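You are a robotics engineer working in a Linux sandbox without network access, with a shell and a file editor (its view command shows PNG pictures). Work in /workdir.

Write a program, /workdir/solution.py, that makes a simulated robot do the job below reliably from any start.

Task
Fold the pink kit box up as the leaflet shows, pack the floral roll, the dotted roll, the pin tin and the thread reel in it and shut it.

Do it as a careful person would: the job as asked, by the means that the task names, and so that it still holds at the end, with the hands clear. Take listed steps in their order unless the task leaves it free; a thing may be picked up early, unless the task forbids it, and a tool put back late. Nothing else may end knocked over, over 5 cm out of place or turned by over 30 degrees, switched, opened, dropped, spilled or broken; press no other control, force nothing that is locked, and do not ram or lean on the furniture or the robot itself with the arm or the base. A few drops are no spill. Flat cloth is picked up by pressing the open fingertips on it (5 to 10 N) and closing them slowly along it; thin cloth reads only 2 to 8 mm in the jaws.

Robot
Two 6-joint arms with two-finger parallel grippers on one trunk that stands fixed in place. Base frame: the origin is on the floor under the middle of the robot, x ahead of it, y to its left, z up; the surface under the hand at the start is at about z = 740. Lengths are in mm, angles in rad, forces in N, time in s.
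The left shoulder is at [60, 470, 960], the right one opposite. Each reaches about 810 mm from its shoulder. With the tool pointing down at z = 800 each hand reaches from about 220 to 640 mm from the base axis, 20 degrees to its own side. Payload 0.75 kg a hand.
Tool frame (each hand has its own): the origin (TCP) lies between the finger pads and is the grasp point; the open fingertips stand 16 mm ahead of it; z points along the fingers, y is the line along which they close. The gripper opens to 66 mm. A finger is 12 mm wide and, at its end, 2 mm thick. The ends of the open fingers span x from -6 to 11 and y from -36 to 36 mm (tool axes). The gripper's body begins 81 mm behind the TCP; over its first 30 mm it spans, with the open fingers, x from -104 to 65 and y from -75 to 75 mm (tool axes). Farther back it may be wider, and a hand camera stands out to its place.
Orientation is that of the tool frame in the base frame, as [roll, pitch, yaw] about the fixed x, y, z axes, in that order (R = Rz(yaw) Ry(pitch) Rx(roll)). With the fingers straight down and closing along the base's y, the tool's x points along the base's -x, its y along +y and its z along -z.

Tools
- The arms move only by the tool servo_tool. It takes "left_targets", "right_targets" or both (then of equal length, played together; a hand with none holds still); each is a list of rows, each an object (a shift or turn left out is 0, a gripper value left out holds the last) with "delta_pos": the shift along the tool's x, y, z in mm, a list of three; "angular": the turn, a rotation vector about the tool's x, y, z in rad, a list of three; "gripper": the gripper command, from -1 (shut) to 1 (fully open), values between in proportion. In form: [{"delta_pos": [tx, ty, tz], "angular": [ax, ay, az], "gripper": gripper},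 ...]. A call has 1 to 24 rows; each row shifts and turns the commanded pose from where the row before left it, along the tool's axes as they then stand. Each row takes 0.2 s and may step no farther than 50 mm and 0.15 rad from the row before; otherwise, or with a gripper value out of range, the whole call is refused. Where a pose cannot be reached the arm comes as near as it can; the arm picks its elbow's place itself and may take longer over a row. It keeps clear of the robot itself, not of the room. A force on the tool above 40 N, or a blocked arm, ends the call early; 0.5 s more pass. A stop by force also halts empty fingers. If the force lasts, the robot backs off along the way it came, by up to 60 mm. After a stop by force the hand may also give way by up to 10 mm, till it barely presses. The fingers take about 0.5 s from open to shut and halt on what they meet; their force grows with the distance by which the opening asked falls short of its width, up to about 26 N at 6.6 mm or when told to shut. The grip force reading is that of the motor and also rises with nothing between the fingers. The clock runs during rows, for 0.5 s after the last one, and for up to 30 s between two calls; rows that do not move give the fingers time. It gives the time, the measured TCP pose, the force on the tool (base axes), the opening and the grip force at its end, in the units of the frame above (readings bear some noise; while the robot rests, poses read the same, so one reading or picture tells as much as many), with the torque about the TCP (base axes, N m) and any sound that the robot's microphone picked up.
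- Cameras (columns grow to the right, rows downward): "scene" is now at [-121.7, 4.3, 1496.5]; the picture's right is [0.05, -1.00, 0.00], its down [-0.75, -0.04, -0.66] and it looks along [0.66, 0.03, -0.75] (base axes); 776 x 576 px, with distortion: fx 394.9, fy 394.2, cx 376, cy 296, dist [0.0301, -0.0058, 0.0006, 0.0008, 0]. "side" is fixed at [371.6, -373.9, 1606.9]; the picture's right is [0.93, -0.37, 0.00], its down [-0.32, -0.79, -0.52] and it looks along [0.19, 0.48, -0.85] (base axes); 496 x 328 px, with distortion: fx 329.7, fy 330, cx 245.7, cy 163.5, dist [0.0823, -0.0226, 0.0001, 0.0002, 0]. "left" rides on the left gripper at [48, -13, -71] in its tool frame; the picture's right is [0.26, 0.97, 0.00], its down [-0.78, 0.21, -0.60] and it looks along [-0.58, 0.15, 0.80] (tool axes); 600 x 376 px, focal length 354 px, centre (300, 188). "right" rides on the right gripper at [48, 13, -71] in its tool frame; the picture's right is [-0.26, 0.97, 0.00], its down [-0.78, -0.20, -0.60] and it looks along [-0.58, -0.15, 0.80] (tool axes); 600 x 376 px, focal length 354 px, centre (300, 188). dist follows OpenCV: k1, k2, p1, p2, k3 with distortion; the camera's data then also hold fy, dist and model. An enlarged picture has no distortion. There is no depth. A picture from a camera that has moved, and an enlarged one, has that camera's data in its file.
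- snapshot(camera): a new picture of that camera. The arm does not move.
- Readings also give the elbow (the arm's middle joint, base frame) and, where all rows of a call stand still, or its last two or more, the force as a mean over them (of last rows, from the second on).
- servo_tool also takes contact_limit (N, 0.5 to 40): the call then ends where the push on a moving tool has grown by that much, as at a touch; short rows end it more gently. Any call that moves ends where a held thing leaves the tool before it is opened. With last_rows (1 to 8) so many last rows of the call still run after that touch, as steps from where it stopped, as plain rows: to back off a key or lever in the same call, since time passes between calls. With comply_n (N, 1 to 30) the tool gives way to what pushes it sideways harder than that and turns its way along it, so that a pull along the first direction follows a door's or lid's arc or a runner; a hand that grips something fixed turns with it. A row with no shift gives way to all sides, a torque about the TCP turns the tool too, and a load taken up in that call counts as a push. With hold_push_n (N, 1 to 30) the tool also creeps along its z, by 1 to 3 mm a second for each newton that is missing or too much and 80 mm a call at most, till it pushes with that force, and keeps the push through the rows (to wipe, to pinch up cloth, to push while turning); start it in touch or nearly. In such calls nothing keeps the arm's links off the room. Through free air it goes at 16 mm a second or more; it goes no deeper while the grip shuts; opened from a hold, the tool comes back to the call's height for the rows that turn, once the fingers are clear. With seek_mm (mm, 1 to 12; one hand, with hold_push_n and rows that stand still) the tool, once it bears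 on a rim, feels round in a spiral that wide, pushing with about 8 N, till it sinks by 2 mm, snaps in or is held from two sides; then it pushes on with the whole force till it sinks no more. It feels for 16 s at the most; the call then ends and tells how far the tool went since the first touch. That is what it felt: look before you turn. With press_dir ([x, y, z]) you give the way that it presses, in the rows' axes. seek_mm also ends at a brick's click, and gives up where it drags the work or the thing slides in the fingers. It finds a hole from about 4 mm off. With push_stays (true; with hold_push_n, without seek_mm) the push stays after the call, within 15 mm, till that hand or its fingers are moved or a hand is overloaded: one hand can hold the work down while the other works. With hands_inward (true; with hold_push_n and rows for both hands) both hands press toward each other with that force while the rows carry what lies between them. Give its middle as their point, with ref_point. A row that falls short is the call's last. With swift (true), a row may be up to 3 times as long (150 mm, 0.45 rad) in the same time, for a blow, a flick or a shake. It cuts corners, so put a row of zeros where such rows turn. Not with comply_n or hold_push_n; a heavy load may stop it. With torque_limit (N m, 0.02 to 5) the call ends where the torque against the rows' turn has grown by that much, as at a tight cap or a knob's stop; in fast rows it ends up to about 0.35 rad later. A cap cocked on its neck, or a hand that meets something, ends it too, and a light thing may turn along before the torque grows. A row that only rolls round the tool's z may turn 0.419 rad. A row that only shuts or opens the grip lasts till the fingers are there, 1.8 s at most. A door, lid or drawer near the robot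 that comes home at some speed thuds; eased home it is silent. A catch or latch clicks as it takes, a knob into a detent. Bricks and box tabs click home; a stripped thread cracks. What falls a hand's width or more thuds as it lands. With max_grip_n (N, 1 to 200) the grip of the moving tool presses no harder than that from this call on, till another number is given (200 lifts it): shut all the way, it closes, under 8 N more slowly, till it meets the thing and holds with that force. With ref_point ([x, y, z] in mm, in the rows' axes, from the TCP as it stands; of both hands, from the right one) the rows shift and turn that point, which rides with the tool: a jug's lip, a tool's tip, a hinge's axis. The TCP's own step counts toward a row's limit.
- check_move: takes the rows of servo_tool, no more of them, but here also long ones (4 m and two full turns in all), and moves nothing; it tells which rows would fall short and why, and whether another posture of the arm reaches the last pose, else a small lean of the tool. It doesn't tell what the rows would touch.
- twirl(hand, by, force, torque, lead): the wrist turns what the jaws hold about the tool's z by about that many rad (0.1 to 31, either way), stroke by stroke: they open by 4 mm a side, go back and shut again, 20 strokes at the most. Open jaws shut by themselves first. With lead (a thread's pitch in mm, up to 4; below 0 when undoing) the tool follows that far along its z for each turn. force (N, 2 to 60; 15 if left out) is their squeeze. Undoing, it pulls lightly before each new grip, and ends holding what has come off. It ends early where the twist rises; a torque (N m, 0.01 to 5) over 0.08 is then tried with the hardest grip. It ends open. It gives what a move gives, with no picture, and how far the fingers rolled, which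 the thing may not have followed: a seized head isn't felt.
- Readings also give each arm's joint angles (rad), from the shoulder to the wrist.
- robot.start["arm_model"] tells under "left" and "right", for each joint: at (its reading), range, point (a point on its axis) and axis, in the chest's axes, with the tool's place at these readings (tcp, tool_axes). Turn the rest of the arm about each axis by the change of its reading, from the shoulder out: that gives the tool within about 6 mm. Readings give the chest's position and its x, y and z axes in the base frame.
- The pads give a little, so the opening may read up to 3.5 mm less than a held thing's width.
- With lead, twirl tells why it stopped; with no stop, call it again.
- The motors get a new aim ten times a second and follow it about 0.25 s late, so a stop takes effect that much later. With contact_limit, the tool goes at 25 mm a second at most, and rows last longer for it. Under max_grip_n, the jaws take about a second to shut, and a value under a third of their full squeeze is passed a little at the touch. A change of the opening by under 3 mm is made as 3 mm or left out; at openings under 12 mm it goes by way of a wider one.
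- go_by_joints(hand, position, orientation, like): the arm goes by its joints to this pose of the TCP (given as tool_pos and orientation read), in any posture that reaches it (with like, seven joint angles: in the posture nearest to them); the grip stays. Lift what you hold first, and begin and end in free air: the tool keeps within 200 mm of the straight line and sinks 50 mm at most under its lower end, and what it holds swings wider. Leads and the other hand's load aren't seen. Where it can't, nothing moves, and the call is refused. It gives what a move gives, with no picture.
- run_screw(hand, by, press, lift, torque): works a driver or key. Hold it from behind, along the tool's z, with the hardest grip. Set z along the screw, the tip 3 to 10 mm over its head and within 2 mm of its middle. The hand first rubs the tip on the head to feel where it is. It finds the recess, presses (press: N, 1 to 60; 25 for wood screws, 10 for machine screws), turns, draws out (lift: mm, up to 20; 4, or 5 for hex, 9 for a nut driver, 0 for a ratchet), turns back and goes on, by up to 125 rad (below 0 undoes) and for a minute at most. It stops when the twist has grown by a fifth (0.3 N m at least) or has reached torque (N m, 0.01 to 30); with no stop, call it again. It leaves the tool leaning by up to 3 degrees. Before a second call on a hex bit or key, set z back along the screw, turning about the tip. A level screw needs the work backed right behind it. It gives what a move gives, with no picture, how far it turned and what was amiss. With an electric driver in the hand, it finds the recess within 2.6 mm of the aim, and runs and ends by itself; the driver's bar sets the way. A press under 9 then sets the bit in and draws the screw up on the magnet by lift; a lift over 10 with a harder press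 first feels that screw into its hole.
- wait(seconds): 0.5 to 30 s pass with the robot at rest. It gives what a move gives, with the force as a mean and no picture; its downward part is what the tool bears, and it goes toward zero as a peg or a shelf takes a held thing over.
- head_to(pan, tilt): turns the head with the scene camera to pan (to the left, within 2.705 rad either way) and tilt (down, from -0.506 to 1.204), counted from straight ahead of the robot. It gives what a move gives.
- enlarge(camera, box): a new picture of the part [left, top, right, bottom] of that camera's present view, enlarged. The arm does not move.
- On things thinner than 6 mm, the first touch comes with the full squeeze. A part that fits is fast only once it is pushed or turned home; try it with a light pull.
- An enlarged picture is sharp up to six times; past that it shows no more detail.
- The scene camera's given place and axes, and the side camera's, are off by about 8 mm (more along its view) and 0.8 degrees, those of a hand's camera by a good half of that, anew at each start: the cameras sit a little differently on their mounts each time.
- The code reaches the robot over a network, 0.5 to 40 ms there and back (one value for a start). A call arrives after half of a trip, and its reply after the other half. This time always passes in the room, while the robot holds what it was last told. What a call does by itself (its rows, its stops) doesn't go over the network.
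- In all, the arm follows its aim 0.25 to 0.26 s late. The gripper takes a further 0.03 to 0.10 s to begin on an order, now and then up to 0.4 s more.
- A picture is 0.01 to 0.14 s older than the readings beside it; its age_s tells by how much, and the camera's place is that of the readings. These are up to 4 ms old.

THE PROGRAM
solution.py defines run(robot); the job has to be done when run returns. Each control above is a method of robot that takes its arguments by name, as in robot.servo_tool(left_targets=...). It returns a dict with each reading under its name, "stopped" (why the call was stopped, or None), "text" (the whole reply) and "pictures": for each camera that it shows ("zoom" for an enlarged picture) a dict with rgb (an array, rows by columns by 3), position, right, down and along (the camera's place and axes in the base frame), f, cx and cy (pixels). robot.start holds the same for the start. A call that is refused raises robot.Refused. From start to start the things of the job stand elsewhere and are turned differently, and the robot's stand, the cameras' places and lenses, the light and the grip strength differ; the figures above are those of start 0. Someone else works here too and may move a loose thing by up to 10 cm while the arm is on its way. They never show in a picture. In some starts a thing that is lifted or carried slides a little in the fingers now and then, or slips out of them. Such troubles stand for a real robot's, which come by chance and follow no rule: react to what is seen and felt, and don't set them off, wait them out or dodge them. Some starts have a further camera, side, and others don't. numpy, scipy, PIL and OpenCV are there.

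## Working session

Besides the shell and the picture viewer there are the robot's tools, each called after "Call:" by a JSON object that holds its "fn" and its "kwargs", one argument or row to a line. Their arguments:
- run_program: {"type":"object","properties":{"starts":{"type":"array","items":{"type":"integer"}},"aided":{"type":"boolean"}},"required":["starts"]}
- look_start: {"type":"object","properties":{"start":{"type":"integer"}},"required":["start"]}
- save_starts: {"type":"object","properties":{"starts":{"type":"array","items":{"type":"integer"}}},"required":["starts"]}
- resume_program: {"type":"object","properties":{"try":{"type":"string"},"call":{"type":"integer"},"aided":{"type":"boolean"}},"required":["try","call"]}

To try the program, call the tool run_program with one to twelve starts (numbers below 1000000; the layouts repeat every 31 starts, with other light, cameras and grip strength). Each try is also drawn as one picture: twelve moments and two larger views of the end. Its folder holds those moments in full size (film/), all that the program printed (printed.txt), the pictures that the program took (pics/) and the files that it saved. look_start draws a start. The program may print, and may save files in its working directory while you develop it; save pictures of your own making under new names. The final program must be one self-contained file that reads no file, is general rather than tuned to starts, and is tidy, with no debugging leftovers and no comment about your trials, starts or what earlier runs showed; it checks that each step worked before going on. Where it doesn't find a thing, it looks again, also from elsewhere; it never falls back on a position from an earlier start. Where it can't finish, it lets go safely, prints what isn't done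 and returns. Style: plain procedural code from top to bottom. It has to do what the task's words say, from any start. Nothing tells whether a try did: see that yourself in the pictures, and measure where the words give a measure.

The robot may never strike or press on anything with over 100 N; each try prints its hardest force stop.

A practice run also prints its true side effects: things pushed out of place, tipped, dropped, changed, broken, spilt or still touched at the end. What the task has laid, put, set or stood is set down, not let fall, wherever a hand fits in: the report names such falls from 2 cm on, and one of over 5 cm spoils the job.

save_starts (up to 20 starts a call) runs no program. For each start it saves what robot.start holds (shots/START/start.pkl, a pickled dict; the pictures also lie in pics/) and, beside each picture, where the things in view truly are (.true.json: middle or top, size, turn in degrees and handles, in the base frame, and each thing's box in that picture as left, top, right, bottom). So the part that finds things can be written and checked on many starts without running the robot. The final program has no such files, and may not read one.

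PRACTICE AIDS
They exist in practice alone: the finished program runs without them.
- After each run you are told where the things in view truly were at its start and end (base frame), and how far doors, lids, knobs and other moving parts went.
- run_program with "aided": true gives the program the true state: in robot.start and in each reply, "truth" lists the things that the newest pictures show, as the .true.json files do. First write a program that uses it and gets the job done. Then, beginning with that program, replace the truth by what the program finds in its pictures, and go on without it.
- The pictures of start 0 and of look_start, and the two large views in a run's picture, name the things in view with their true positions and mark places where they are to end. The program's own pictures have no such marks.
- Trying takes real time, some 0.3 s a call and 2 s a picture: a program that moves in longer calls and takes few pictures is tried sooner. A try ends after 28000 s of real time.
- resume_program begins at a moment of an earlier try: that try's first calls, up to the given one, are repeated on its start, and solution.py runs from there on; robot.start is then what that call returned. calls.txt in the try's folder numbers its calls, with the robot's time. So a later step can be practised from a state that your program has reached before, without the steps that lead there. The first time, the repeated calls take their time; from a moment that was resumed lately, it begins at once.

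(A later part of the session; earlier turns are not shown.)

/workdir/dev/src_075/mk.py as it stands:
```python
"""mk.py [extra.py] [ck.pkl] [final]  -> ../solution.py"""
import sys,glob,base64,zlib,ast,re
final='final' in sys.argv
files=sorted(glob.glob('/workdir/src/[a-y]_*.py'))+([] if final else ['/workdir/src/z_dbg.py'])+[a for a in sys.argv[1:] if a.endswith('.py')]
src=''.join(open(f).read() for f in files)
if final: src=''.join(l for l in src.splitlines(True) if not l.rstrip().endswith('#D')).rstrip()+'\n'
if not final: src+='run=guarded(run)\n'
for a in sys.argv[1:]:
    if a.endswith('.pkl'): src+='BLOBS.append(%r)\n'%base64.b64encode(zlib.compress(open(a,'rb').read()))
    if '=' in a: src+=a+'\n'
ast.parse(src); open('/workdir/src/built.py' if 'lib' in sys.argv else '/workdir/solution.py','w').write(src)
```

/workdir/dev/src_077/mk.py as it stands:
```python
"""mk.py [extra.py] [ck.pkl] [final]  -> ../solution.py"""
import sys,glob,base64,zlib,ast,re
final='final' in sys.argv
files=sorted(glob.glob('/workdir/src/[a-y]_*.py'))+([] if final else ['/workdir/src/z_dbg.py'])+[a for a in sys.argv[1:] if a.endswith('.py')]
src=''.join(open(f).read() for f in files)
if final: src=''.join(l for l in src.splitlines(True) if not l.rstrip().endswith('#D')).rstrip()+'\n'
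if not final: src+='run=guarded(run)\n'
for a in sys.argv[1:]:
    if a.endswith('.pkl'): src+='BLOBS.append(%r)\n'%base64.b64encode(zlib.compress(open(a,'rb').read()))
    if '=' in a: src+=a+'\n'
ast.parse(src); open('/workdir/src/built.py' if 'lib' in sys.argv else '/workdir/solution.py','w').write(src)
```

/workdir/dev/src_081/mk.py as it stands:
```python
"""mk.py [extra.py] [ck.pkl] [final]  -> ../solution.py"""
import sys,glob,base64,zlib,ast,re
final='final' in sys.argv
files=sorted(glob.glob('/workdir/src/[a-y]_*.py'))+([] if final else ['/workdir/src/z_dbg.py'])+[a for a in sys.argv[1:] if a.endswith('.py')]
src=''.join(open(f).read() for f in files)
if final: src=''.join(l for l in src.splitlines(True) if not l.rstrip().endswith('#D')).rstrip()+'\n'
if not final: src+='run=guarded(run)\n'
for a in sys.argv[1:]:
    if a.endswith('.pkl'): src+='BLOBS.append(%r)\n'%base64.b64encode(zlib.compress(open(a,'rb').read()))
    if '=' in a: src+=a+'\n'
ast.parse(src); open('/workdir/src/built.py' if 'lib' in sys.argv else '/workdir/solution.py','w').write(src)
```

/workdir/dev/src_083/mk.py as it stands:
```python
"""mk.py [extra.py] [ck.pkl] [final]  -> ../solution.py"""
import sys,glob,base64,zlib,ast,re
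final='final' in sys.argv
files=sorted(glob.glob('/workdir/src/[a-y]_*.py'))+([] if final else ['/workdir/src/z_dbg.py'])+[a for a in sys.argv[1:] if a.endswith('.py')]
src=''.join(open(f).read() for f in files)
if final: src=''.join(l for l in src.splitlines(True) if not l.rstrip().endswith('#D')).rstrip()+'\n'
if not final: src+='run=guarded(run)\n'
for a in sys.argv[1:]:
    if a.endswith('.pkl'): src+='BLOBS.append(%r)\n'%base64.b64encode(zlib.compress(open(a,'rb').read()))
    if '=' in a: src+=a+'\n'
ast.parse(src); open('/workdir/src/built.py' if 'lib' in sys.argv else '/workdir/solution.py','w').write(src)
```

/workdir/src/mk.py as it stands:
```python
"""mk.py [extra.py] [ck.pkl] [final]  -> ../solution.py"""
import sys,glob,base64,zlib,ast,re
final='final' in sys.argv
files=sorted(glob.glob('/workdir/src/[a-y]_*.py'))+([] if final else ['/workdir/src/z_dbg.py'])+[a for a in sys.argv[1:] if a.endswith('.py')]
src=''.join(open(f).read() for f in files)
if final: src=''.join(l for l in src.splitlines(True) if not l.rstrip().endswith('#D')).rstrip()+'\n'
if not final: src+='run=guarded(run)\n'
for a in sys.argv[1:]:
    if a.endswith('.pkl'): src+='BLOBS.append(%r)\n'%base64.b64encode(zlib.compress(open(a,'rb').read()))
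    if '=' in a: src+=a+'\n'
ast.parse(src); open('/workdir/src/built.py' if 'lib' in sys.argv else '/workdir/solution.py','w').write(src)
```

View /workdir/runs/092_start228/film.png

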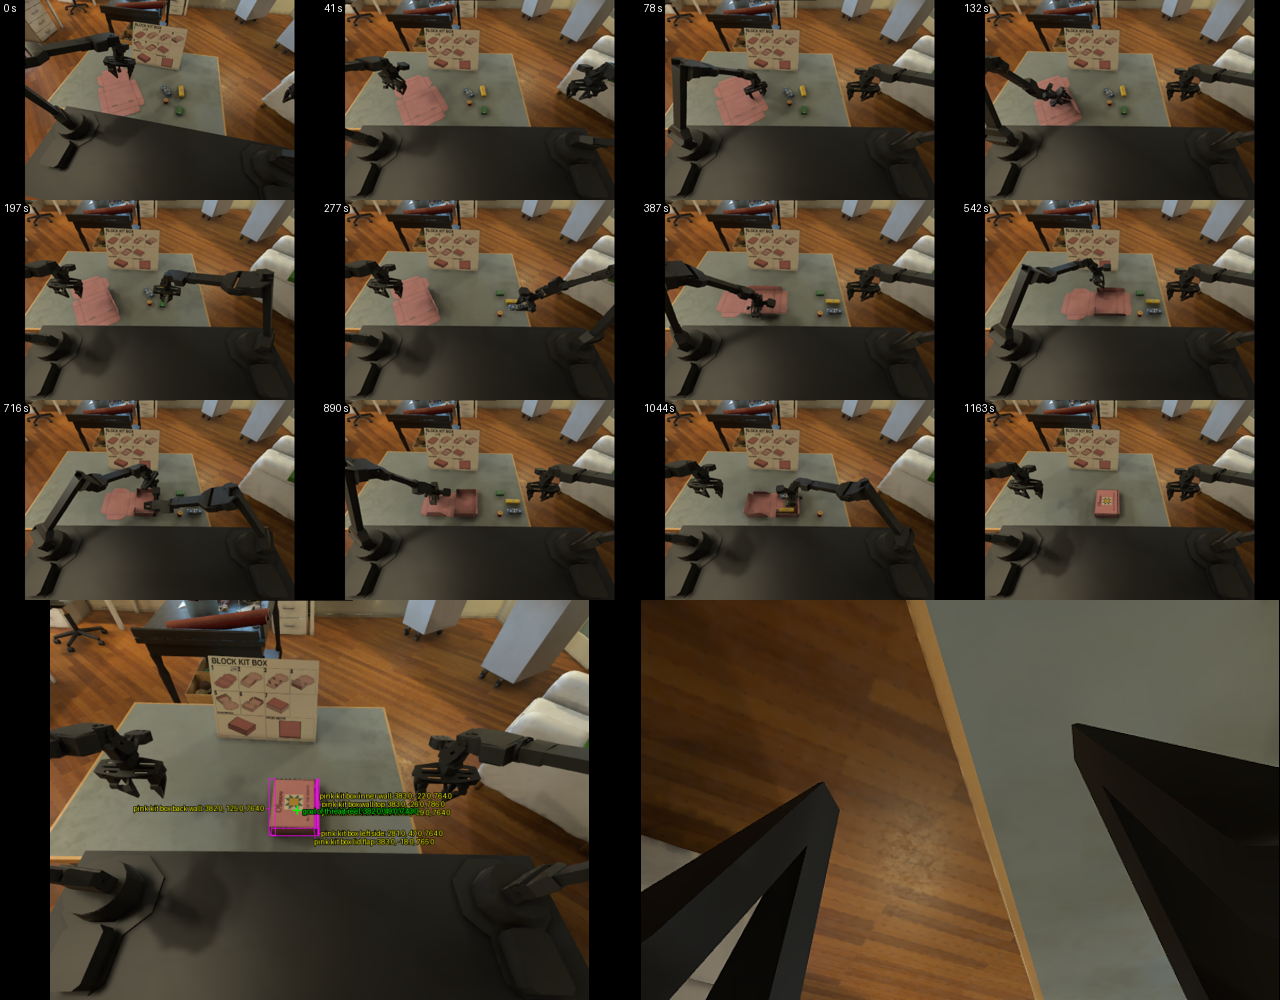

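```bash
cd /workdir/src; cat d_things.py | grep -v '#D$'
```

```text
# ---------------------------------------------------------------- the things

# Width, length, height, and the place in the box. A thing's place is its x, y and the azimuth of its length.
THINGS = {'floral roll': (36, 100, 28, (57, 4)), 'dotted roll': (36, 100, 28, (-57, 4)),
          'pin tin': (40, 58, 20, (0, -15)), 'thread reel': (32, 32, 34, (0, 42))}
LEANS = [(lean, sway) for lean in range(0, 46, 5) for sway in (0, 7, -7, 13, -13)]


def solid(name, place, levels=(.02, .2, .5, .8, .98), scale=1.):
    """Points round a thing, at some shares of its height."""
    width, length, height, _ = THINGS[name]
    ring = np.array([heading(az)[:2] for az in range(0, 360, 15)])
    ring, points = np.sign(ring) * abs(ring) ** (1 if width == length else .3) * scale, []
    for level in levels:
        rounding = 13 * ('roll' in name) * (1 - np.sqrt(1 - (2 * level - 1) ** 2))
        outline = ring * (np.array([length, width]) / 2 - rounding) @ rz(rad(place[2]))[:2, :2].T + place[:2]
        points.append(np.c_[outline, np.full(len(ring), TABLE + height * level)])
    return np.vstack(points)


def thing_colours(name, view):
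    """The pixels with the colour that only this thing has, and those that may belong to it besides."""
    red, blue = view.red, view.blue
    own, also = {
        'floral roll': lambda: ((blue - red > .3) & (blue > .15), (blue - red > .14) | (abs(red - .14) < .07) & (abs(blue + .2) < .1)),
        'dotted roll': lambda: ((blue < -.62) & (red > .08) & (red < .42), (red > .08) & (blue < -.25) & (blue < -1.7 * red)),
        'pin tin': lambda: ((red < -.22) & (blue < .05), (red < -.12) & (blue < .05)),
        'thread reel': lambda: (red > .85, (red > .6) | (red > .2) & (blue < -.25) & (blue > -2 * red))}[name]()
    return ndi.binary_opening(own & (view.light > 30)), own | also


def on_workplace(points):
    """Which points lie on the part of the table where the things can be."""
    (x, y), (front, right, left) = points.T[:2], S.leaflet
    return (x > S.near - 60 * (S.near < 255)) & (x < 720) & (y > S.right) & (y < 330) & ~((x > front) & (y > right) & (y < left))


def find_in(view, name):
    """A thing's place from a picture, or None: where its colour is dense, its outline is fitted to the colours."""
    width, length, height, _ = THINGS[name]
    p, level, (own, likely) = eye(view)[0], TABLE + height / 2, thing_colours(name, view)
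    flatten = lambda rays: p[:2] + rays[:, :2] * (level - p[2]) / np.minimum(rays[:, 2:], -1e-3)
    points = flatten(rays_of(view, np.argwhere(own)[:, ::-1]))
    points = points[on_workplace(points)]
    points = points[::len(points) // 1000 + 1]
    for _ in range(3):
        if len(points) < 12:
            break
        crowd = (norm(points[:, None] - points) < length / 2).sum(1)
        crowd *= 1 + 2 * (norm(points - S.things.get(name, UP)[:2]) < 130)
        middle = points[np.argmax(crowd)]
        points = points[norm(points - middle) > length]
        pixels = project(view, np.r_[middle, level] + np.mgrid[-120:121, -120:121, :1][..., 0].transpose(1, 2, 0))
        evidence = ndi.gaussian_filter((1.5 * sample(likely.astype('f4'), pixels) - .5) * in_frame(view, pixels), 2).astype('f4')
        def fit(az):
            shape = np.zeros((141, 141), 'f4')
            outline = (flatten(solid(name, np.r_[middle, az]) - p) - middle + 70)[:, ::-1]
            cv2.fillPoly(shape, [cv2.convexHull(np.round(outline * 8).astype('i4'))], 1, shift=3)
            match = cv2.matchTemplate(evidence, shape / shape.sum(), cv2.TM_CCORR)
            return match.max(), *(middle + np.unravel_index(match.argmax(), match.shape) - 50), az
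        rough = max(map(fit, range(0, 180, 6)))[3]
        score, *place = max(map(fit, range(rough - 5, rough + 6)))
        around = sample(own.astype('f4'), project(view, solid(name, np.array(place), [.5], 1 + 70 / width))).mean()
        if score > (.1 if name == 'floral roll' else .35) and around < .35:
            return np.array(place)
    return None


def find_things(names):
    """Find things with the scene camera; look for those that it misses with the hands' cameras."""
    view = overview()
    places = {name: find_in(view, name) for name in names}
    missing = lambda: [name for name in names if places[name] is None]
    if missing():
        park()
        view = overview()
        places.update({name: find_in(view, name) for name in missing()})
    lookouts = [('right', S.things[name][:2]) for name in missing() if name in S.things]
    for h, (x, y) in lookouts + [('left', S.box[:2]), ('right', (300, -150)), ('right', (480, -200)), ('left', (300, 200))]:
        if not missing():
            break
        for goal in viewpoints(h, np.array([x, y, TABLE]), 2):
            if missing() and attempt(travel, h, goal, 110, 66, 2):
                view = hand_view(h)
                places.update({name: find_in(view, name) for name in missing()})
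        park(h)
    if missing():
        raise Unfinished('the %s could not be found' % missing()[0])
    S.things.update(places)


def grasp(place, az, lean, rise=0.):
    """The jaws across a thing that lies along the azimuth az. lean is how far the fingers point that way, and to its left."""
    return touch(np.r_[place[:2], TABLE + 11 + rise], rotv(rad(lean[1]) * heading(az)) @ down(az, lean[0], az))


def drawn_back(goal, distance=55):
    return goal[0] - distance * goal[1][:, 2], goal[1]


def obstacles(name):
    """Points on the tops of the other things and on the standing parts of the box."""
    rim = rim_now([placed(x) for x in NAMES])[0]
    tops = [solid(x, S.things[x], [.6, .98], scale) for x in S.things if x != name for scale in (1, .5)]
    return np.vstack(tops + [rim[rim[:, 2] > TABLE + 8]])


def intrusion(goal, width, points):
    """How deep points reach into the hand, or into 3 mm round it."""
    x, y, z = ((points - goal[0]) @ goal[1] - TIP).T
    y, back = abs(y), -z
    finger = np.min([5 + .34 * back - abs(x), y - width / 2 + 3, width / 2 + 2.5 + .42 * back - y, back], 0)
    rail, camera = np.min([back - 88, 18 - abs(x), 76 - y], 0), np.min([back - 87 + np.minimum(x, 0) * .3, 62 - x, x + 105, 24 - y], 0)
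    return max(0, np.max([finger, rail, camera]) + 3)


def picks(h, name, place, points, leans=LEANS):
    """The best way to take a thing for each lean: cost and azimuth."""
    width, length = THINGS[name][:2]
    ways = {}
    for lean in leans:
        for az in (place[2], place[2] + 180) if width < length else () if lean[1] else range(0, 360, 30):
            goal = grasp(place, az, lean)
            cost = strain(h, [goal, drawn_back(goal), raised(goal, 60)]) + lean[0] / 25 + abs(lean[1]) / 2.5
            if cost < IMPOSSIBLE:
                cost += min(6, intrusion(goal, width + 20, points) / 2) + 4 * (intrusion(goal, 150, points) > 8)
                ways[lean] = min(ways.get(lean, (np.inf, 0)), (min(cost, IMPOSSIBLE - 1), az))
    return ways


def in_the_way(name, place, margin=0):
    """Whether a thing lies where the box and the hands need the table."""
    u, v, _ = (solid(name, place, [.5]) - [S.station[0], S.station[1], 0]).T
    return bool(np.any((v > -188 - margin) | (abs(u) < 50 + margin) & (v > -250 - margin)))


def plan_aside(name):
    """The best move of a thing to a free place out of the way, or failing that, to one that the right hand can reach."""
    place, points, plans = S.things[name], obstacles(name), []
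    others = np.vstack([solid(x, S.things[x], [.5], scale) for x in S.things if x != name for scale in (1, .5)])
    spots = []
    for goal in np.mgrid[270:600:20, -420:60:20, 0:91:90].reshape(3, -1).T.astype(float):
        ring = solid(name, goal, [.5])
        if ring[:, 0].min() < S.near + 12 or ring[:, 1].min() < S.right + 15 or ring[:, 0].max() > S.leaflet[0] - 40:
            continue
        room = norm(ring[::2, None] - others).min()
        on_box = panel_at(((solid(name, goal, [.5], 1.3) - spot(0, 0)) @ rz(S.box[2]))[:, :2]).any()
        if room > 14 and not on_box:
            cost = max(0, 35 - room) / 8 + norm(goal[:2] - place[:2]) / 200 + (goal[2] == 0) + max(0, goal[0] - 500) / 100
            spots.append((cost + 8 * in_the_way(name, goal, 12), goal))
    spots.sort(key=lambda x: x[0])
    for h in ('right', 'left'):
        for lean, (cost, az) in sorted(picks(h, name, place, points).items(), key=lambda x: x[1])[:3]:
            for extra, goal in spots if h == 'left' else [x for x in spots if not in_the_way(name, x[1], 12)]:
                goal = goal * [1, 1, -SIGN[h]]
                put = grasp(goal, goal[2], lean)
                awkward = strain(h, [put, raised(put, 60)])
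                if awkward < IMPOSSIBLE and strain('right', [grasp(goal, abs(goal[2]), (30, 0))]) < IMPOSSIBLE:
                    plans.append((cost + extra + awkward + intrusion(put, 50, points) + 2 * (h == 'left'), h, az, lean, goal, 0))
                    break
        if plans:
            break
    return min(plans, key=lambda x: x[0], default=None)


def berth(name):
    """A thing's place in the box."""
    return np.r_[spot(*THINGS[name][3])[:2], deg(S.box[2]) + 90]


def plan_into_box(name):
    """The best move of a thing straight to its place in the box."""
    goal, points, plans = berth(name), obstacles(name), []
    for lean, (cost, az) in picks('right', name, S.things[name], points, [(lean, 0) for lean in range(10, 41, 5)]).items():
        put = grasp(goal, goal[2], lean, CARD)
        awkward = strain('right', [put, raised(put, 70)])
        if awkward < IMPOSSIBLE:
            plans.append((cost + awkward + intrusion(put, THINGS[name][0] + 8, points) / 2, 'right', az, lean, goal, CARD))
    return min(plans, key=lambda x: x[0], default=None)


def take(h, name, az, lean):
    """Check from close by that a thing is still where it was seen, and grip it."""
    place, width = S.things[name], THINGS[name][0]
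    goal, body = grasp(place, az, lean), solid(name, place)
    asides = [0, 0, 100], [45, 0, 100], [0, -60, 100], [0, 60, 100], [0, -110, 130], [0, 110, 130]
    lookouts = [(goal[0] + aside, goal[1]) for aside in asides]
    covered = lambda x: hidden(eye(S.scene)[0], body, balls(h, ik(h, *x), 60)).mean() + (strain(h, [x]) >= IMPOSSIBLE)
    travel(h, min(lookouts, key=covered), width=min(64, width + 22))
    now = find_in(scene_view(body, 70), name)
    if now is None:
        now = find_in(hand_view(h), name)
    turn = 0 if now is None or name == 'thread reel' else (now[2] - place[2] + 90) % 180 - 90
    if now is None or norm(now[:2] - place[:2]) > 15 or abs(turn) > 15:
        raise Stopped('the %s has moved' % name)
    goal = grasp(now, az + turn, lean)
    play({h: line(aimed(h), drawn_back(goal)) + line(drawn_back(goal), goal, 16)}, 1)
    if pose(h)[0][2] - goal[0][2] > 9:
        raise Stopped('something is under the fingers')
    trim(h)
    jaws(h, 0, 6, max_grip_n=13)
    if abs(opening(h) - width + 1) > 6:
        raise Stopped('the %s is not between the fingers' % name)


def shift(name, plan):
    """Take a thing, carry it low, and set it down."""
    _, h, az, lean, goal, floor = plan
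    park(other(h))
    take(h, name, az, lean)
    width, put = opening(h), grasp(goal, goal[2], lean, floor)
    walled = floor or any(panel_at(((np.linspace(aimed(h)[0], put[0], 12) - spot(0, 0)) @ rz(S.box[2]))[:, :2]))
    overhang, S.carrying = heading(goal[2]) @ put[1] * THINGS[name][1] / 2, True
    for _ in range(3):
        try:
            travel(h, raised(put, 12), put[0][2] - TABLE + (64 if walled else 48), None, 1, overhang)
            trim(h)
            go(h, put, 5, 1)
            break
        except Stopped:
            if opening(h) < width - 8:
                raise
    S.carrying = False
    S.things[name] = goal
    jaws(h, width + 9, 3, max_grip_n=200)
    go(h, raised(put, 75), 15)


def clear_station():
    """Move the things out of the way of the box and the hands."""
    for _ in range(16):
        find_things(list(THINGS))
        names = [name for name in THINGS if in_the_way(name, S.things[name]) and not packed(name, np.inf)]
        if not names:
            return park()
        plans = [(plan, name) for name in names for plan in [plan_aside(name)] if plan]
        if plans:
            plan, name = min(plans, key=lambda x: x[0][0])
            attempt(shift, name, plan)
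        park()
    raise Unfinished('the things could not be moved out of the way')


def packed(name, tolerance):
    """Whether a thing lies inside the folded box, about at its place."""
    place = S.things[name]
    u, v, _ = ((solid(name, place, [.5]) - spot(0, 0)) @ rz(S.box[2])).T
    inside = S.ang['front wall'] > 80 and abs(u).max() < 104 and v.min() > -72 and v.max() < 78
    return inside and norm((place - berth(name))[:2]) < tolerance


def pack():
    """Put the things in the box, one by one. See that each has arrived, and at the end that all are still inside."""
    look()
    for k, name in enumerate(list(THINGS) * 2):
        for tries in range(8):
            find_things([name])
            if packed(name, 15 if tries < 4 and k < len(THINGS) else np.inf):
                break
            if strain('right', [grasp(berth(name), berth(name)[2], (36, 0), CARD)]) >= IMPOSSIBLE:
                bring_to_station(9, -12)
            plan = plan_into_box(name) or plan_aside(name)
            if plan:
                attempt(shift, name, plan)
                park(plan[1])
                look()
        else:
            raise Unfinished('the %s could not be put in the box' % name)
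```

```bash
cd /workdir; for p in "217 295" "228 70" "229 315" "234 301"; do set -- $p; echo "# $1"; sed -n "$(($2-4)),$(($2+5))p" runs/092_start$1/log.txt | grep -v -e shares -e TEXT | cut -c1-170; done
```

```text
# 217
   found dotted roll [ 603.8 -190.1   44. ] score 0.99 around 0.00 (+7 +2 -1 z754 tilt 0)
shift dotted roll right cost 1.8 az 44 lean (15, 0) to [340.8  58.5  91.3]
   found dotted roll [ 603.2 -190.9   44. ] score 0.89 around 0.00 (+6 +1 -1 z754 tilt 0)
   grip 23.5
FAILED shift the dotted roll is not between the fingers
  c495 t936 box 398 56 1.3 (+4 +1 +0) top=85(90!) inner=94(89!)
   found dotted roll [ 558. -252.   45.] score 0.98 around 0.00 (+7 +1 -1 z754 tilt 0)
shift dotted roll right cost 1.8 az 45 lean (15, 0) to [340.9  58.6  91.3]
   found dotted roll [ 557.  -252.3   45. ] score 0.89 around 0.00 (+6 +1 -1 z754 tilt 0)
# 228
   found thread reel [393.   40.2 158. ] score 0.73 around 0.00 (+9 +4 +82 z757 tilt 0)
shift pin tin right cost 2.3 az -3 lean (0, 0) to [ 310. -180.   90.]
   found pin tin [338.6 -62.2 175. ] score 0.76 around 0.00 (+7 +2 -2 z750 tilt 0)
   grip 0.0
FAILED shift the pin tin is not between the fingers
   found floral roll [490.2  51.5  43. ] score 0.60 around 0.00 (+9 +7 -1 z754 tilt 0)
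   found dotted roll [504.6 -57.4   9. ] score 0.99 around 0.00 (+9 +5 +0 z754 tilt 0)
   found pin tin [397.2 -50.3  -2. ] score 0.93 around 0.00 (+9 +4 +1 z750 tilt 0)
   found thread reel [393.   40.1 158. ] score 0.74 around 0.00 (+9 +4 +82 z757 tilt 0)
shift thread reel right cost 2.9 az 60 lean (15, 0) to [ 310. -160.   90.]
# 229
   found thread reel [ 392.1 -220.6  168. ] score 0.70 around 0.00 (+0 -3 +7 z757 tilt 0)
shift thread reel right cost 5.2 az 90 lean (35, 0) to [393.5 106.9  91.6]
   found thread reel [ 390.6 -220.8  161. ] score 0.80 around 0.00 (-1 -3 +0 z757 tilt 0)
   grip 15.2
FAILED shift the thread reel is not between the fingers
  c534 t998 box 395 65 1.6 (+1 -2 -0) top=85(92!) inner=94(88!) Lbe=98(93!)
   found thread reel [ 350.  -139.2  172. ] score 0.73 around 0.00 (+1 -2 +11 z757 tilt 0)
shift thread reel right cost 5.1 az 0 lean (35, 0) to [393.5 107.   91.6]
   found thread reel [ 347.8 -138.5  155. ] score 0.82 around 0.00 (-1 -1 -6 z757 tilt 0)
# 234
   found dotted roll [ 493.1 -198.1   88. ] score 0.99 around 0.00 (+7 -1 -2 z754 tilt 0)
shift dotted roll right cost 2.3 az 88 lean (10, 0) to [328.8  55.   90.1]
   found dotted roll [ 491.7 -199.    91. ] score 0.90 around 0.00 (+6 -2 +1 z754 tilt 0)
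   grip 18.1
FAILED shift the dotted roll is not between the fingers
  c502 t969 box 386 51 0.1 (+6 +0 +0) top=85(92!) inner=94(87!)
   found dotted roll [ 569.5 -178.8   82. ] score 0.99 around 0.00 (+7 -1 -2 z754 tilt 0)
shift dotted roll right cost 2.3 az 82 lean (15, 0) to [328.7  55.   90.1]
   found dotted roll [ 568.3 -179.6   85. ] score 0.92 around 0.00 (+6 -2 +1 z754 tilt 0)
```

```bash
cd /workdir/src; python3 mk.py final; python3 /tmp/lint.py | grep -v shadows; cp ../solution.py ../dev/final_093.py; grep -n -i -e debug -e 'peek' -e 'truth' -e 'open(' -e 'start [0-9]' -e 'trial' ../solution.py; awk 'length>140' ../solution.py | wc -l
```

```text
unused top ['run']
park undefined {'height'}
{}
0
```

Call:
{"fn": "run_program", "kwargs": {
  "starts": [235,236,237,238,239,240,241,242,243,244,245,246]
}}

```text
start 235: the program ran to its end; ended at 1075 s after 541 calls; force stops 0; side effects: none; picture: runs/093_start235/film.png
truly, at the start (base frame, mm): pink kit box middle [384.0, 213.0, 741.0], turned 9.0 degrees; floral roll middle [419.0, -18.0, 754.0], turned -70.0 degrees; pink kit box inside top [383.0, 214.0, 743.0], turned 9.0 degrees; dotted roll middle [469.0, -130.0, 754.0], turned -56.0 degrees; pin tin middle [337.0, -97.0, 750.0], turned -97.0 degrees; thread reel middle [272.0, -6.0, 757.0], turned -178.0 degrees; pink kit box left front ear middle [276.0, 94.0, 741.0], turned to -0.0 degrees (shut 90.0, open 0.0); pink kit box inner wall middle [406.0, 64.0, 741.0], turned to 0.0 degrees (shut 90.0, open 0.0); pink kit box left side middle [261.0, 194.0, 741.0], turned to 0.0 degrees (shut 90.0, open 0.0); pink kit box front wall middle [398.0, 114.0, 741.0], turned to -0.0 degrees (shut 90.0, open 0.0); pink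 kit box wall top middle [402.0, 89.0, 741.0], turned to -0.0 degrees (shut 90.0, open 0.0); pink kit box left back ear middle [246.0, 292.0, 741.0], turned to 0.0 degrees (shut 90.0, open 0.0); pink kit box back wall middle [369.0, 311.0, 741.0], turned to -0.0 degrees (shut 90.0, open 0.0); pink kit box right front ear middle [521.0, 130.0, 741.0], turned to -0.0 degrees (shut 90.0, open 0.0); pink kit box right side middle [506.0, 231.0, 741.0], turned to 0.0 degrees (shut 90.0, open 0.0); pink kit box right back ear middle [492.0, 329.0, 741.0], turned to 0.0 degrees (shut 90.0, open 0.0)
truly, at the end (base frame, mm): pink kit box middle [394.0, 59.0, 741.0], turned 0.0 degrees; floral roll middle [450.0, 67.0, 757.0], turned 1.0 degrees; pink kit box inside top [394.0, 61.0, 743.0], turned 0.0 degrees; dotted roll middle [335.0, 61.0, 757.0], turned 0.0 degrees; pin tin middle [391.0, 45.0, 753.0], turned 1.0 degrees; thread reel middle [392.0, 103.0, 760.0], turned -177.0 degrees; pink kit box left back ear middle [318.0, 132.0, 764.0], turned to 89.4 degrees (shut 90.0, open 0.0); pink kit box back wall middle [394.0, 136.0, 764.0], turned to 87.4 degrees (shut 90.0, open 0.0); pink kit box wall top middle [394.0, -15.0, 786.0], turned to 94.5 degrees (shut 90.0, open 0.0); pink kit box left front ear middle [321.0, -15.0, 764.0], turned to 89.6 degrees (shut 90.0, open 0.0); pink kit box front wall middle [394.0, -18.0, 764.0], turned to 89.4 degrees (shut 90.0, open 0.0); pink kit box inner wall middle [394.0, -11.0, 764.0], turned to 84.6 degrees (shut 90.0, open 0.0); pink kit box lid flap middle [394.0, -6.0, 762.0], turned to 84.4 degrees (shut 90.0, open 0.0); pink kit box right back ear middle [470.0, 132.0, 763.0], turned to 89.4 degrees (shut 90.0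, open 0.0); pink kit box right front ear middle [466.0, -15.0, 763.0], turned to 89.6 degrees (shut 90.0, open 0.0); pink kit box lid middle [394.0, 66.0, 783.0], turned to 95.2 degrees (shut 90.0, open 0.0)
truly, parts that move: pink kit box left front ear turns from 90 (shut) to 0 (open) degrees: -0 at the start, -2.8 to 151.4 on the way, 89.6 at the end; pink kit box inner wall turns from 90 (shut) to 0 (open) degrees: 0 at the start, 0 to 111.4 on the way, 84.6 at the end; pink kit box left side turns from 90 (shut) to 0 (open) degrees: 0 at the start, 0 to 135.7 on the way, 89.8 at the end; pink kit box front wall turns from 90 (shut) to 0 (open) degrees: -0 at the start, -0.1 to 90.9 on the way, 89.4 at the end; pink kit box wall top turns from 90 (shut) to 0 (open) degrees: -0 at the start, -0 to 94.8 on the way, 94.5 at the end; pink kit box left back ear turns from 90 (shut) to 0 (open) degrees: 0 at the start, -2.8 to 150.9 on the way, 89.4 at the end; pink kit box back wall turns from 90 (shut) to 0 (open) degrees: -0 at the start, -0.4 to 90.6 on the way, 87.4 at the end; pink kit box right front ear turns from 90 (shut) to 0 (open) degrees: -0 at the start, -7.3 to 142.6 on the way, 89.6 at the end
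The box is folded, packed and shut.

start 236: the program ran to its end; ended at 1080 s after 537 calls; force stops 0; side effects: none; picture: runs/093_start236/film.png
truly, at the start (base frame, mm): pink kit box middle [421.0, 248.0, 741.0], turned 176.0 degrees; floral roll middle [430.0, -85.0, 754.0], turned -90.0 degrees; pink kit box inside top [421.0, 247.0, 743.0], turned 176.0 degrees; dotted roll middle [406.0, -200.0, 754.0], turned -73.0 degrees; pin tin middle [293.0, -167.0, 750.0], turned -84.0 degrees; thread reel middle [273.0, -77.0, 757.0], turned 157.0 degrees; pink kit box lid flap middle [403.0, -34.0, 741.0], turned to 0.0 degrees (shut 90.0, open 0.0); pink kit box right back ear middle [291.0, 158.0, 741.0], turned to 0.0 degrees (shut 90.0, open 0.0); pink kit box right lid wing middle [295.0, 60.0, 741.0], turned to 0.0 degrees (shut 90.0, open 0.0); pink kit box lid middle [409.0, 56.0, 741.0], turned to 0.0 degrees (shut 90.0, open 0.0); pink kit box back wall middle [415.0, 149.0, 741.0], turned to -0.0 degrees (shut 90.0, open 0.0); pink kit box right side middle [297.0, 257.0, 741.0], turned to 0.0 degrees (shut 90.0, open 0.0); pink kit box left lid wing middle [522.0, 45.0, 741.0], turned to 0.0 degrees (shut 90.0, open 0.0); pink kit box right front ear middle [304.0, 358.0, 741.0], turned to -0.0 degrees (shut 90.0, open 0.0); pink kit box left back ear middle [539.0, 142.0, 741.0], turned to 0.0 degrees (shut 90.0, open 0.0); pink kit box front wall middle [428.0, 348.0, 741.0], turned to -0.0 degrees (shut 90.0, open 0.0)
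truly, at the end (base frame, mm): pink kit box middle [389.0, 51.0, 742.0], turned -3.0 degrees; floral roll middle [447.0, 56.0, 757.0], turned -3.0 degrees; pink kit box inside top [389.0, 52.0, 743.0], turned -3.0 degrees; dotted roll middle [330.0, 55.0, 757.0], turned -3.0 degrees; pin tin middle [388.0, 36.0, 753.0], turned 179.0 degrees; thread reel middle [393.0, 99.0, 760.0], turned 108.0 degrees; pink kit box wall top middle [386.0, -23.0, 786.0], turned to 94.9 degrees (shut 90.0, open 0.0); pink kit box left back ear middle [317.0, 127.0, 764.0], turned to 89.4 degrees (shut 90.0, open 0.0); pink kit box left front ear middle [313.0, -19.0, 764.0], turned to 89.6 degrees (shut 90.0, open 0.0); pink kit box front wall middle [386.0, -26.0, 764.0], turned to 89.4 degrees (shut 90.0, open 0.0); pink kit box back wall middle [393.0, 128.0, 764.0], turned to 87.4 degrees (shut 90.0, open 0.0); pink kit box inner wall middle [386.0, -19.0, 764.0], turned to 84.2 degrees (shut 90.0, open 0.0); pink kit box lid flap middle [386.0, -15.0, 762.0], turned to 84.3 degrees (shut 90.0, open 0.0); pink kit box right front ear middle [458.0, -26.0, 763.0], turned to 89.6 degrees (shut 90.0, open 0.0); pink kit box right back ear middle [468.0, 120.0, 763.0], turned to 89.5 degrees (shut 90.0, open 0.0); pink kit box left lid wing middle [293.0, 60.0, 766.0], turned to 92.4 degrees (shut 90.0, open 0.0)
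truly, parts that move: pink kit box lid flap turns from 90 (shut) to 0 (open) degrees: 0 at the start, 0 to 108.2 on the way, 84.3 at the end; pink kit box right back ear turns from 90 (shut) to 0 (open) degrees: 0 at the start, -3.5 to 149.3 on the way, 89.5 at the end; pink kit box right lid wing turns from 90 (shut) to 0 (open) degrees: 0 at the start, 0 to 160.6 on the way, 95.1 at the end; pink kit box lid turns from 90 (shut) to 0 (open) degrees: 0 at the start, -0.1 to 95.2 on the way, 95.2 at the end; pink kit box back wall turns from 90 (shut) to 0 (open) degrees: -0 at the start, -0.5 to 90.6 on the way, 87.4 at the end; pink kit box right side turns from 90 (shut) to 0 (open) degrees: 0 at the start, 0 to 136.1 on the way, 91.5 at the end; pink kit box left lid wing turns from 90 (shut) to 0 (open) degrees: 0 at the start, 0 to 155.8 on the way, 92.4 at the end; pink kit box right front ear turns from 90 (shut) to 0 (open) degrees: -0 at the start, -3.5 to 152.1 on the way, 89.6 at the end
The box is folded, packed and shut.

start 237: the program ran to its end; ended at 1008 s after 506 calls; force stops 0; side effects: none; picture: runs/093_start237/film.png
truly, at the start (base frame, mm): pink kit box middle [461.0, 159.0, 741.0], turned 21.0 degrees; floral roll middle [464.0, -100.0, 754.0], turned 104.0 degrees; pink kit box inside top [460.0, 160.0, 743.0], turned 21.0 degrees; dotted roll middle [496.0, -190.0, 754.0], turned 113.0 degrees; pin tin middle [337.0, -172.0, 750.0], turned -108.0 degrees; thread reel middle [351.0, -105.0, 757.0], turned 171.0 degrees; pink kit box left side middle [345.0, 114.0, 741.0], turned to 0.0 degrees (shut 90.0, open 0.0); pink kit box left back ear middle [310.0, 206.0, 741.0], turned to 0.0 degrees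 (shut 90.0, open 0.0); pink kit box back wall middle [425.0, 251.0, 741.0], turned to -0.0 degrees (shut 90.0, open 0.0); pink kit box left front ear middle [382.0, 19.0, 741.0], turned to -0.0 degrees (shut 90.0, open 0.0); pink kit box front wall middle [497.0, 66.0, 741.0], turned to -0.0 degrees (shut 90.0, open 0.0); pink kit box wall top middle [506.0, 42.0, 741.0], turned to -0.0 degrees (shut 90.0, open 0.0); pink kit box left lid wing middle [284.0, 301.0, 741.0], turned to 0.0 degrees (shut 90.0, open 0.0); pink kit box lid middle [391.0, 339.0, 741.0], turned to 0.0 degrees (shut 90.0, open 0.0); pink kit box inner wall middle [515.0, 18.0, 741.0], turned to 0.0 degrees (shut 90.0, open 0.0); pink kit box right side middle [577.0, 204.0, 741.0], turned to 0.0 degrees (shut 90.0, open 0.0)
truly, at the end (base frame, mm): pink kit box middle [380.0, 59.0, 741.0], turned -1.0 degrees; floral roll middle [437.0, 65.0, 757.0], turned 179.0 degrees; pink kit box inside top [380.0, 60.0, 743.0], turned -1.0 degrees; dotted roll middle [320.0, 61.0, 757.0], turned 180.0 degrees; pin tin middle [379.0, 42.0, 753.0], turned 0.0 degrees; thread reel middle [387.0, 102.0, 760.0], turned -77.0 degrees; pink kit box left back ear middle [305.0, 133.0, 764.0], turned to 89.4 degrees (shut 90.0, open 0.0); pink kit box back wall middle [381.0, 136.0, 764.0], turned to 87.4 degrees (shut 90.0, open 0.0); pink kit box wall top middle [379.0, -15.0, 786.0], turned to 94.9 degrees (shut 90.0, open 0.0); pink kit box left front ear middle [306.0, -14.0, 764.0], turned to 89.6 degrees (shut 90.0, open 0.0); pink kit box front wall middle [379.0, -18.0, 764.0], turned to 89.4 degrees (shut 90.0, open 0.0); pink kit box inner wall middle [379.0, -11.0, 764.0], turned to 84.2 degrees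 (shut 90.0, open 0.0); pink kit box lid flap middle [379.0, -7.0, 762.0], turned to 84.4 degrees (shut 90.0, open 0.0); pink kit box right back ear middle [456.0, 131.0, 763.0], turned to 89.5 degrees (shut 90.0, open 0.0); pink kit box right front ear middle [452.0, -15.0, 763.0], turned to 89.6 degrees (shut 90.0, open 0.0); pink kit box lid middle [380.0, 66.0, 783.0], turned to 95.2 degrees (shut 90.0, open 0.0)
truly, parts that move: pink kit box left side turns from 90 (shut) to 0 (open) degrees: 0 at the start, 0 to 140.4 on the way, 89.8 at the end; pink kit box left back ear turns from 90 (shut) to 0 (open) degrees: 0 at the start, -12.5 to 151.9 on the way, 89.4 at the end; pink kit box back wall turns from 90 (shut) to 0 (open) degrees: -0 at the start, -0.8 to 90.6 on the way, 87.4 at the end; pink kit box left front ear turns from 90 (shut) to 0 (open) degrees: -0 at the start, -12.5 to 141.1 on the way, 89.6 at the end; pink kit box front wall turns from 90 (shut) to 0 (open) degrees: -0 at the start, -0.1 to 90.6 on the way, 89.4 at the end; pink kit box wall top turns from 90 (shut) to 0 (open) degrees: -0 at the start, -0 to 95 on the way, 94.9 at the end; pink kit box left lid wing turns from 90 (shut) to 0 (open) degrees: 0 at the start, 0 to 165.5 on the way, 96.5 at the end; pink kit box lid turns from 90 (shut) to 0 (open) degrees: 0 at the start, -0.1 to 95.2 on the way, 95.2 at the end
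The box is folded, packed and shut.

start 238: the program ran to its end; ended at 1052 s after 529 calls; force stops 0; side effects: none; picture: runs/093_start238/film.png
truly, at the start (base frame, mm): pink kit box middle [330.0, 330.0, 741.0], turned -93.0 degrees; floral roll middle [461.0, 79.0, 754.0], turned 151.0 degrees; pink kit box inside top [332.0, 329.0, 743.0], turned -93.0 degrees; dotted roll middle [428.0, -51.0, 754.0], turned -93.0 degrees; pin tin middle [298.0, 6.0, 750.0], turned -91.0 degrees; thread reel middle [276.0, 87.0, 757.0], turned -153.0 degrees; pink kit box left side middle [336.0, 454.0, 741.0], turned to 0.0 degrees (shut 90.0, open 0.0); pink kit box left front ear middle [235.0, 458.0, 741.0], turned to -0.0 degrees (shut 90.0, open 0.0); pink kit box left back ear middle [435.0, 448.0, 741.0], turned to 0.0 degrees (shut 90.0, open 0.0); pink kit box front wall middle [231.0, 334.0, 741.0], turned to -0.0 degrees (shut 90.0, open 0.0); pink kit box back wall middle [429.0, 325.0, 741.0], turned to -0.0 degrees (shut 90.0, open 0.0); pink kit box wall top middle [205.0, 336.0, 741.0], turned to -0.0 degrees (shut 90.0, open 0.0); pink kit box inner wall middle [180.0, 337.0, 741.0], turned to 0.0 degrees (shut 90.0, open 0.0); pink kit box right side middle [324.0, 205.0, 741.0], turned to 0.0 degrees (shut 90.0, open 0.0); pink kit box left lid wing middle [532.0, 434.0, 741.0], turned to 0.0 degrees (shut 90.0, open 0.0); pink kit box lid middle [523.0, 320.0, 741.0], turned to 0.0 degrees (shut 90.0, open 0.0)
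truly, at the end (base frame, mm): pink kit box middle [390.0, 50.0, 741.0], turned 1.0 degrees; floral roll middle [448.0, 58.0, 757.0], turned -179.0 degrees; pink kit box inside top [390.0, 51.0, 743.0], turned 1.0 degrees; dotted roll middle [330.0, 53.0, 757.0], turned 1.0 degrees; pin tin middle [390.0, 34.0, 753.0], turned 1.0 degrees; thread reel middle [387.0, 95.0, 760.0], turned -152.0 degrees; pink kit box wall top middle [391.0, -24.0, 786.0], turned to 94.9 degrees (shut 90.0, open 0.0); pink kit box left front ear middle [318.0, -25.0, 764.0], turned to 89.6 degrees (shut 90.0, open 0.0); pink kit box front wall middle [391.0, -27.0, 764.0], turned to 89.4 degrees (shut 90.0, open 0.0); pink kit box left back ear middle [313.0, 122.0, 764.0], turned to 89.4 degrees (shut 90.0, open 0.0); pink kit box back wall middle [389.0, 127.0, 764.0], turned to 87.4 degrees (shut 90.0, open 0.0); pink kit box inner wall middle [391.0, -20.0, 764.0], turned to 84.2 degrees (shut 90.0, open 0.0); pink kit box lid flap middle [391.0, -16.0, 762.0], turned to 84.4 degrees (shut 90.0, open 0.0); pink kit box right front ear middle [463.0, -23.0, 764.0], turned to 89.6 degrees (shut 90.0, open 0.0); pink kit box right back ear middle [465.0, 124.0, 764.0], turned to 89.4 degrees (shut 90.0, open 0.0); pink kit box lid middle [390.0, 57.0, 783.0], turned to 95.2 degrees (shut 90.0, open 0.0)
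truly, parts that move: pink kit box left side turns from 90 (shut) to 0 (open) degrees: 0 at the start, 0 to 135.4 on the way, 89.8 at the end; pink kit box left front ear turns from 90 (shut) to 0 (open) degrees: -0 at the start, -2.2 to 154 on the way, 89.6 at the end; pink kit box left back ear turns from 90 (shut) to 0 (open) degrees: 0 at the start, -2.2 to 150.8 on the way, 89.4 at the end; pink kit box front wall turns from 90 (shut) to 0 (open) degrees: -0 at the start, -0.1 to 92.6 on the way, 89.4 at the end; pink kit box back wall turns from 90 (shut) to 0 (open) degrees: -0 at the start, -0.6 to 90.6 on the way, 87.4 at the end; pink kit box wall top turns from 90 (shut) to 0 (open) degrees: -0 at the start, -0 to 95 on the way, 94.9 at the end; pink kit box inner wall turns from 90 (shut) to 0 (open) degrees: 0 at the start, 0 to 112.3 on the way, 84.2 at the end; pink kit box right side turns from 90 (shut) to 0 (open) degrees: 0 at the start, 0 to 138 on the way, 90.9 at the end
The box is folded, packed and shut.

start 239: the program ran to its end; ended at 1108 s after 556 calls; force stops 0; side effects: none; picture: runs/093_start239/film.png
truly, at the start (base frame, mm): pink kit box middle [385.0, 256.0, 741.0], turned -42.0 degrees; floral roll middle [492.0, -41.0, 754.0], turned -83.0 degrees; pink kit box inside top [386.0, 257.0, 743.0], turned -42.0 degrees; dotted roll middle [450.0, -130.0, 754.0], turned -140.0 degrees; pin tin middle [322.0, -108.0, 750.0], turned -99.0 degrees; thread reel middle [324.0, -22.0, 757.0], turned 172.0 degrees; pink kit box front wall middle [318.0, 182.0, 741.0], turned to -0.0 degrees (shut 90.0, open 0.0); pink kit box wall top middle [300.0, 163.0, 741.0], turned to -0.0 degrees (shut 90.0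, open 0.0); pink kit box inner wall middle [283.0, 144.0, 741.0], turned to 0.0 degrees (shut 90.0, open 0.0); pink kit box left side middle [293.0, 339.0, 741.0], turned to 0.0 degrees (shut 90.0, open 0.0); pink kit box left front ear middle [224.0, 264.0, 741.0], turned to -0.0 degrees (shut 90.0, open 0.0); pink kit box right side middle [476.0, 172.0, 741.0], turned to 0.0 degrees (shut 90.0, open 0.0); pink kit box back wall middle [451.0, 329.0, 741.0], turned to -0.0 degrees (shut 90.0, open 0.0); pink kit box right front ear middle [408.0, 97.0, 741.0], turned to -0.0 degrees (shut 90.0, open 0.0); pink kit box left back ear middle [359.0, 412.0, 741.0], turned to 0.0 degrees (shut 90.0, open 0.0); pink kit box right back ear middle [543.0, 246.0, 741.0], turned to 0.0 degrees (shut 90.0, open 0.0)
truly, at the end (base frame, mm): pink kit box middle [397.0, 49.0, 741.0], turned 2.0 degrees; floral roll middle [454.0, 58.0, 757.0], turned 2.0 degrees; pink kit box inside top [397.0, 51.0, 743.0], turned 2.0 degrees; dotted roll middle [339.0, 52.0, 757.0], turned -178.0 degrees; pin tin middle [396.0, 33.0, 753.0], turned -179.0 degrees; thread reel middle [396.0, 93.0, 760.0], turned -156.0 degrees; pink kit box left front ear middle [326.0, -27.0, 764.0], turned to 89.6 degrees (shut 90.0, open 0.0); pink kit box wall top middle [399.0, -25.0, 786.0], turned to 94.2 degrees (shut 90.0, open 0.0); pink kit box front wall middle [399.0, -28.0, 764.0], turned to 89.4 degrees (shut 90.0, open 0.0); pink kit box inner wall middle [399.0, -21.0, 764.0], turned to 85.5 degrees (shut 90.0, open 0.0); pink kit box left back ear middle [319.0, 120.0, 764.0], turned to 89.4 degrees (shut 90.0, open 0.0); pink kit box lid flap middle [399.0, -16.0, 762.0], turned to 83.6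 degrees (shut 90.0, open 0.0); pink kit box back wall middle [395.0, 127.0, 764.0], turned to 87.4 degrees (shut 90.0, open 0.0); pink kit box right front ear middle [472.0, -22.0, 763.0], turned to 89.6 degrees (shut 90.0, open 0.0); pink kit box right back ear middle [470.0, 125.0, 763.0], turned to 89.4 degrees (shut 90.0, open 0.0); pink kit box left side middle [295.0, 46.0, 764.0], turned to 89.8 degrees (shut 90.0, open 0.0)
truly, parts that move: pink kit box front wall turns from 90 (shut) to 0 (open) degrees: -0 at the start, -0.1 to 90.6 on the way, 89.4 at the end; pink kit box wall top turns from 90 (shut) to 0 (open) degrees: -0 at the start, -0 to 94.9 on the way, 94.2 at the end; pink kit box inner wall turns from 90 (shut) to 0 (open) degrees: 0 at the start, 0 to 112.5 on the way, 85.5 at the end; pink kit box left side turns from 90 (shut) to 0 (open) degrees: 0 at the start, 0 to 134.3 on the way, 89.8 at the end; pink kit box left front ear turns from 90 (shut) to 0 (open) degrees: -0 at the start, -1.1 to 142.2 on the way, 89.6 at the end; pink kit box right side turns from 90 (shut) to 0 (open) degrees: 0 at the start, 0 to 141 on the way, 91.3 at the end; pink kit box back wall turns from 90 (shut) to 0 (open) degrees: -0 at the start, -0.7 to 90.6 on the way, 87.4 at the end; pink kit box right front ear turns from 90 (shut) to 0 (open) degrees: -0 at the start, -13.8 to 142.4 on the way, 89.6 at the end
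The box is folded, packed and shut.

start 240: the program ran to its end; ended at 1083 s after 529 calls; force stops 0; side effects: none; picture: runs/093_start240/film.png
truly, at the start (base frame, mm): pink kit box middle [433.0, 218.0, 741.0], turned -5.0 degrees; floral roll middle [382.0, -68.0, 754.0], turned -16.0 degrees; pink kit box inside top [433.0, 220.0, 743.0], turned -5.0 degrees; dotted roll middle [484.0, -190.0, 754.0], turned 75.0 degrees; pin tin middle [279.0, -169.0, 750.0], turned -100.0 degrees; thread reel middle [299.0, -107.0, 757.0], turned 174.0 degrees; pink kit box left front ear middle [301.0, 127.0, 741.0], turned to -0.0 degrees (shut 90.0, open 0.0); pink kit box wall top middle [423.0, 94.0, 741.0], turned to -0.0 degrees (shut 90.0, open 0.0); pink kit box front wall middle [425.0, 119.0, 741.0], turned to -0.0 degrees (shut 90.0, open 0.0); pink kit box inner wall middle [421.0, 68.0, 741.0], turned to 0.0 degrees (shut 90.0, open 0.0); pink kit box left side middle [309.0, 228.0, 741.0], turned to 0.0 degrees (shut 90.0, open 0.0); pink kit box left back ear middle [317.0, 327.0, 741.0], turned to 0.0 degrees (shut 90.0, open 0.0); pink kit box right front ear middle [548.0, 107.0, 741.0], turned to -0.0 degrees (shut 90.0, open 0.0); pink kit box back wall middle [440.0, 317.0, 741.0], turned to -0.0 degrees (shut 90.0, open 0.0); pink kit box right side middle [556.0, 209.0, 741.0], turned to 0.0 degrees (shut 90.0, open 0.0); pink kit box right back ear middle [564.0, 307.0, 741.0], turned to 0.0 degrees (shut 90.0, open 0.0)
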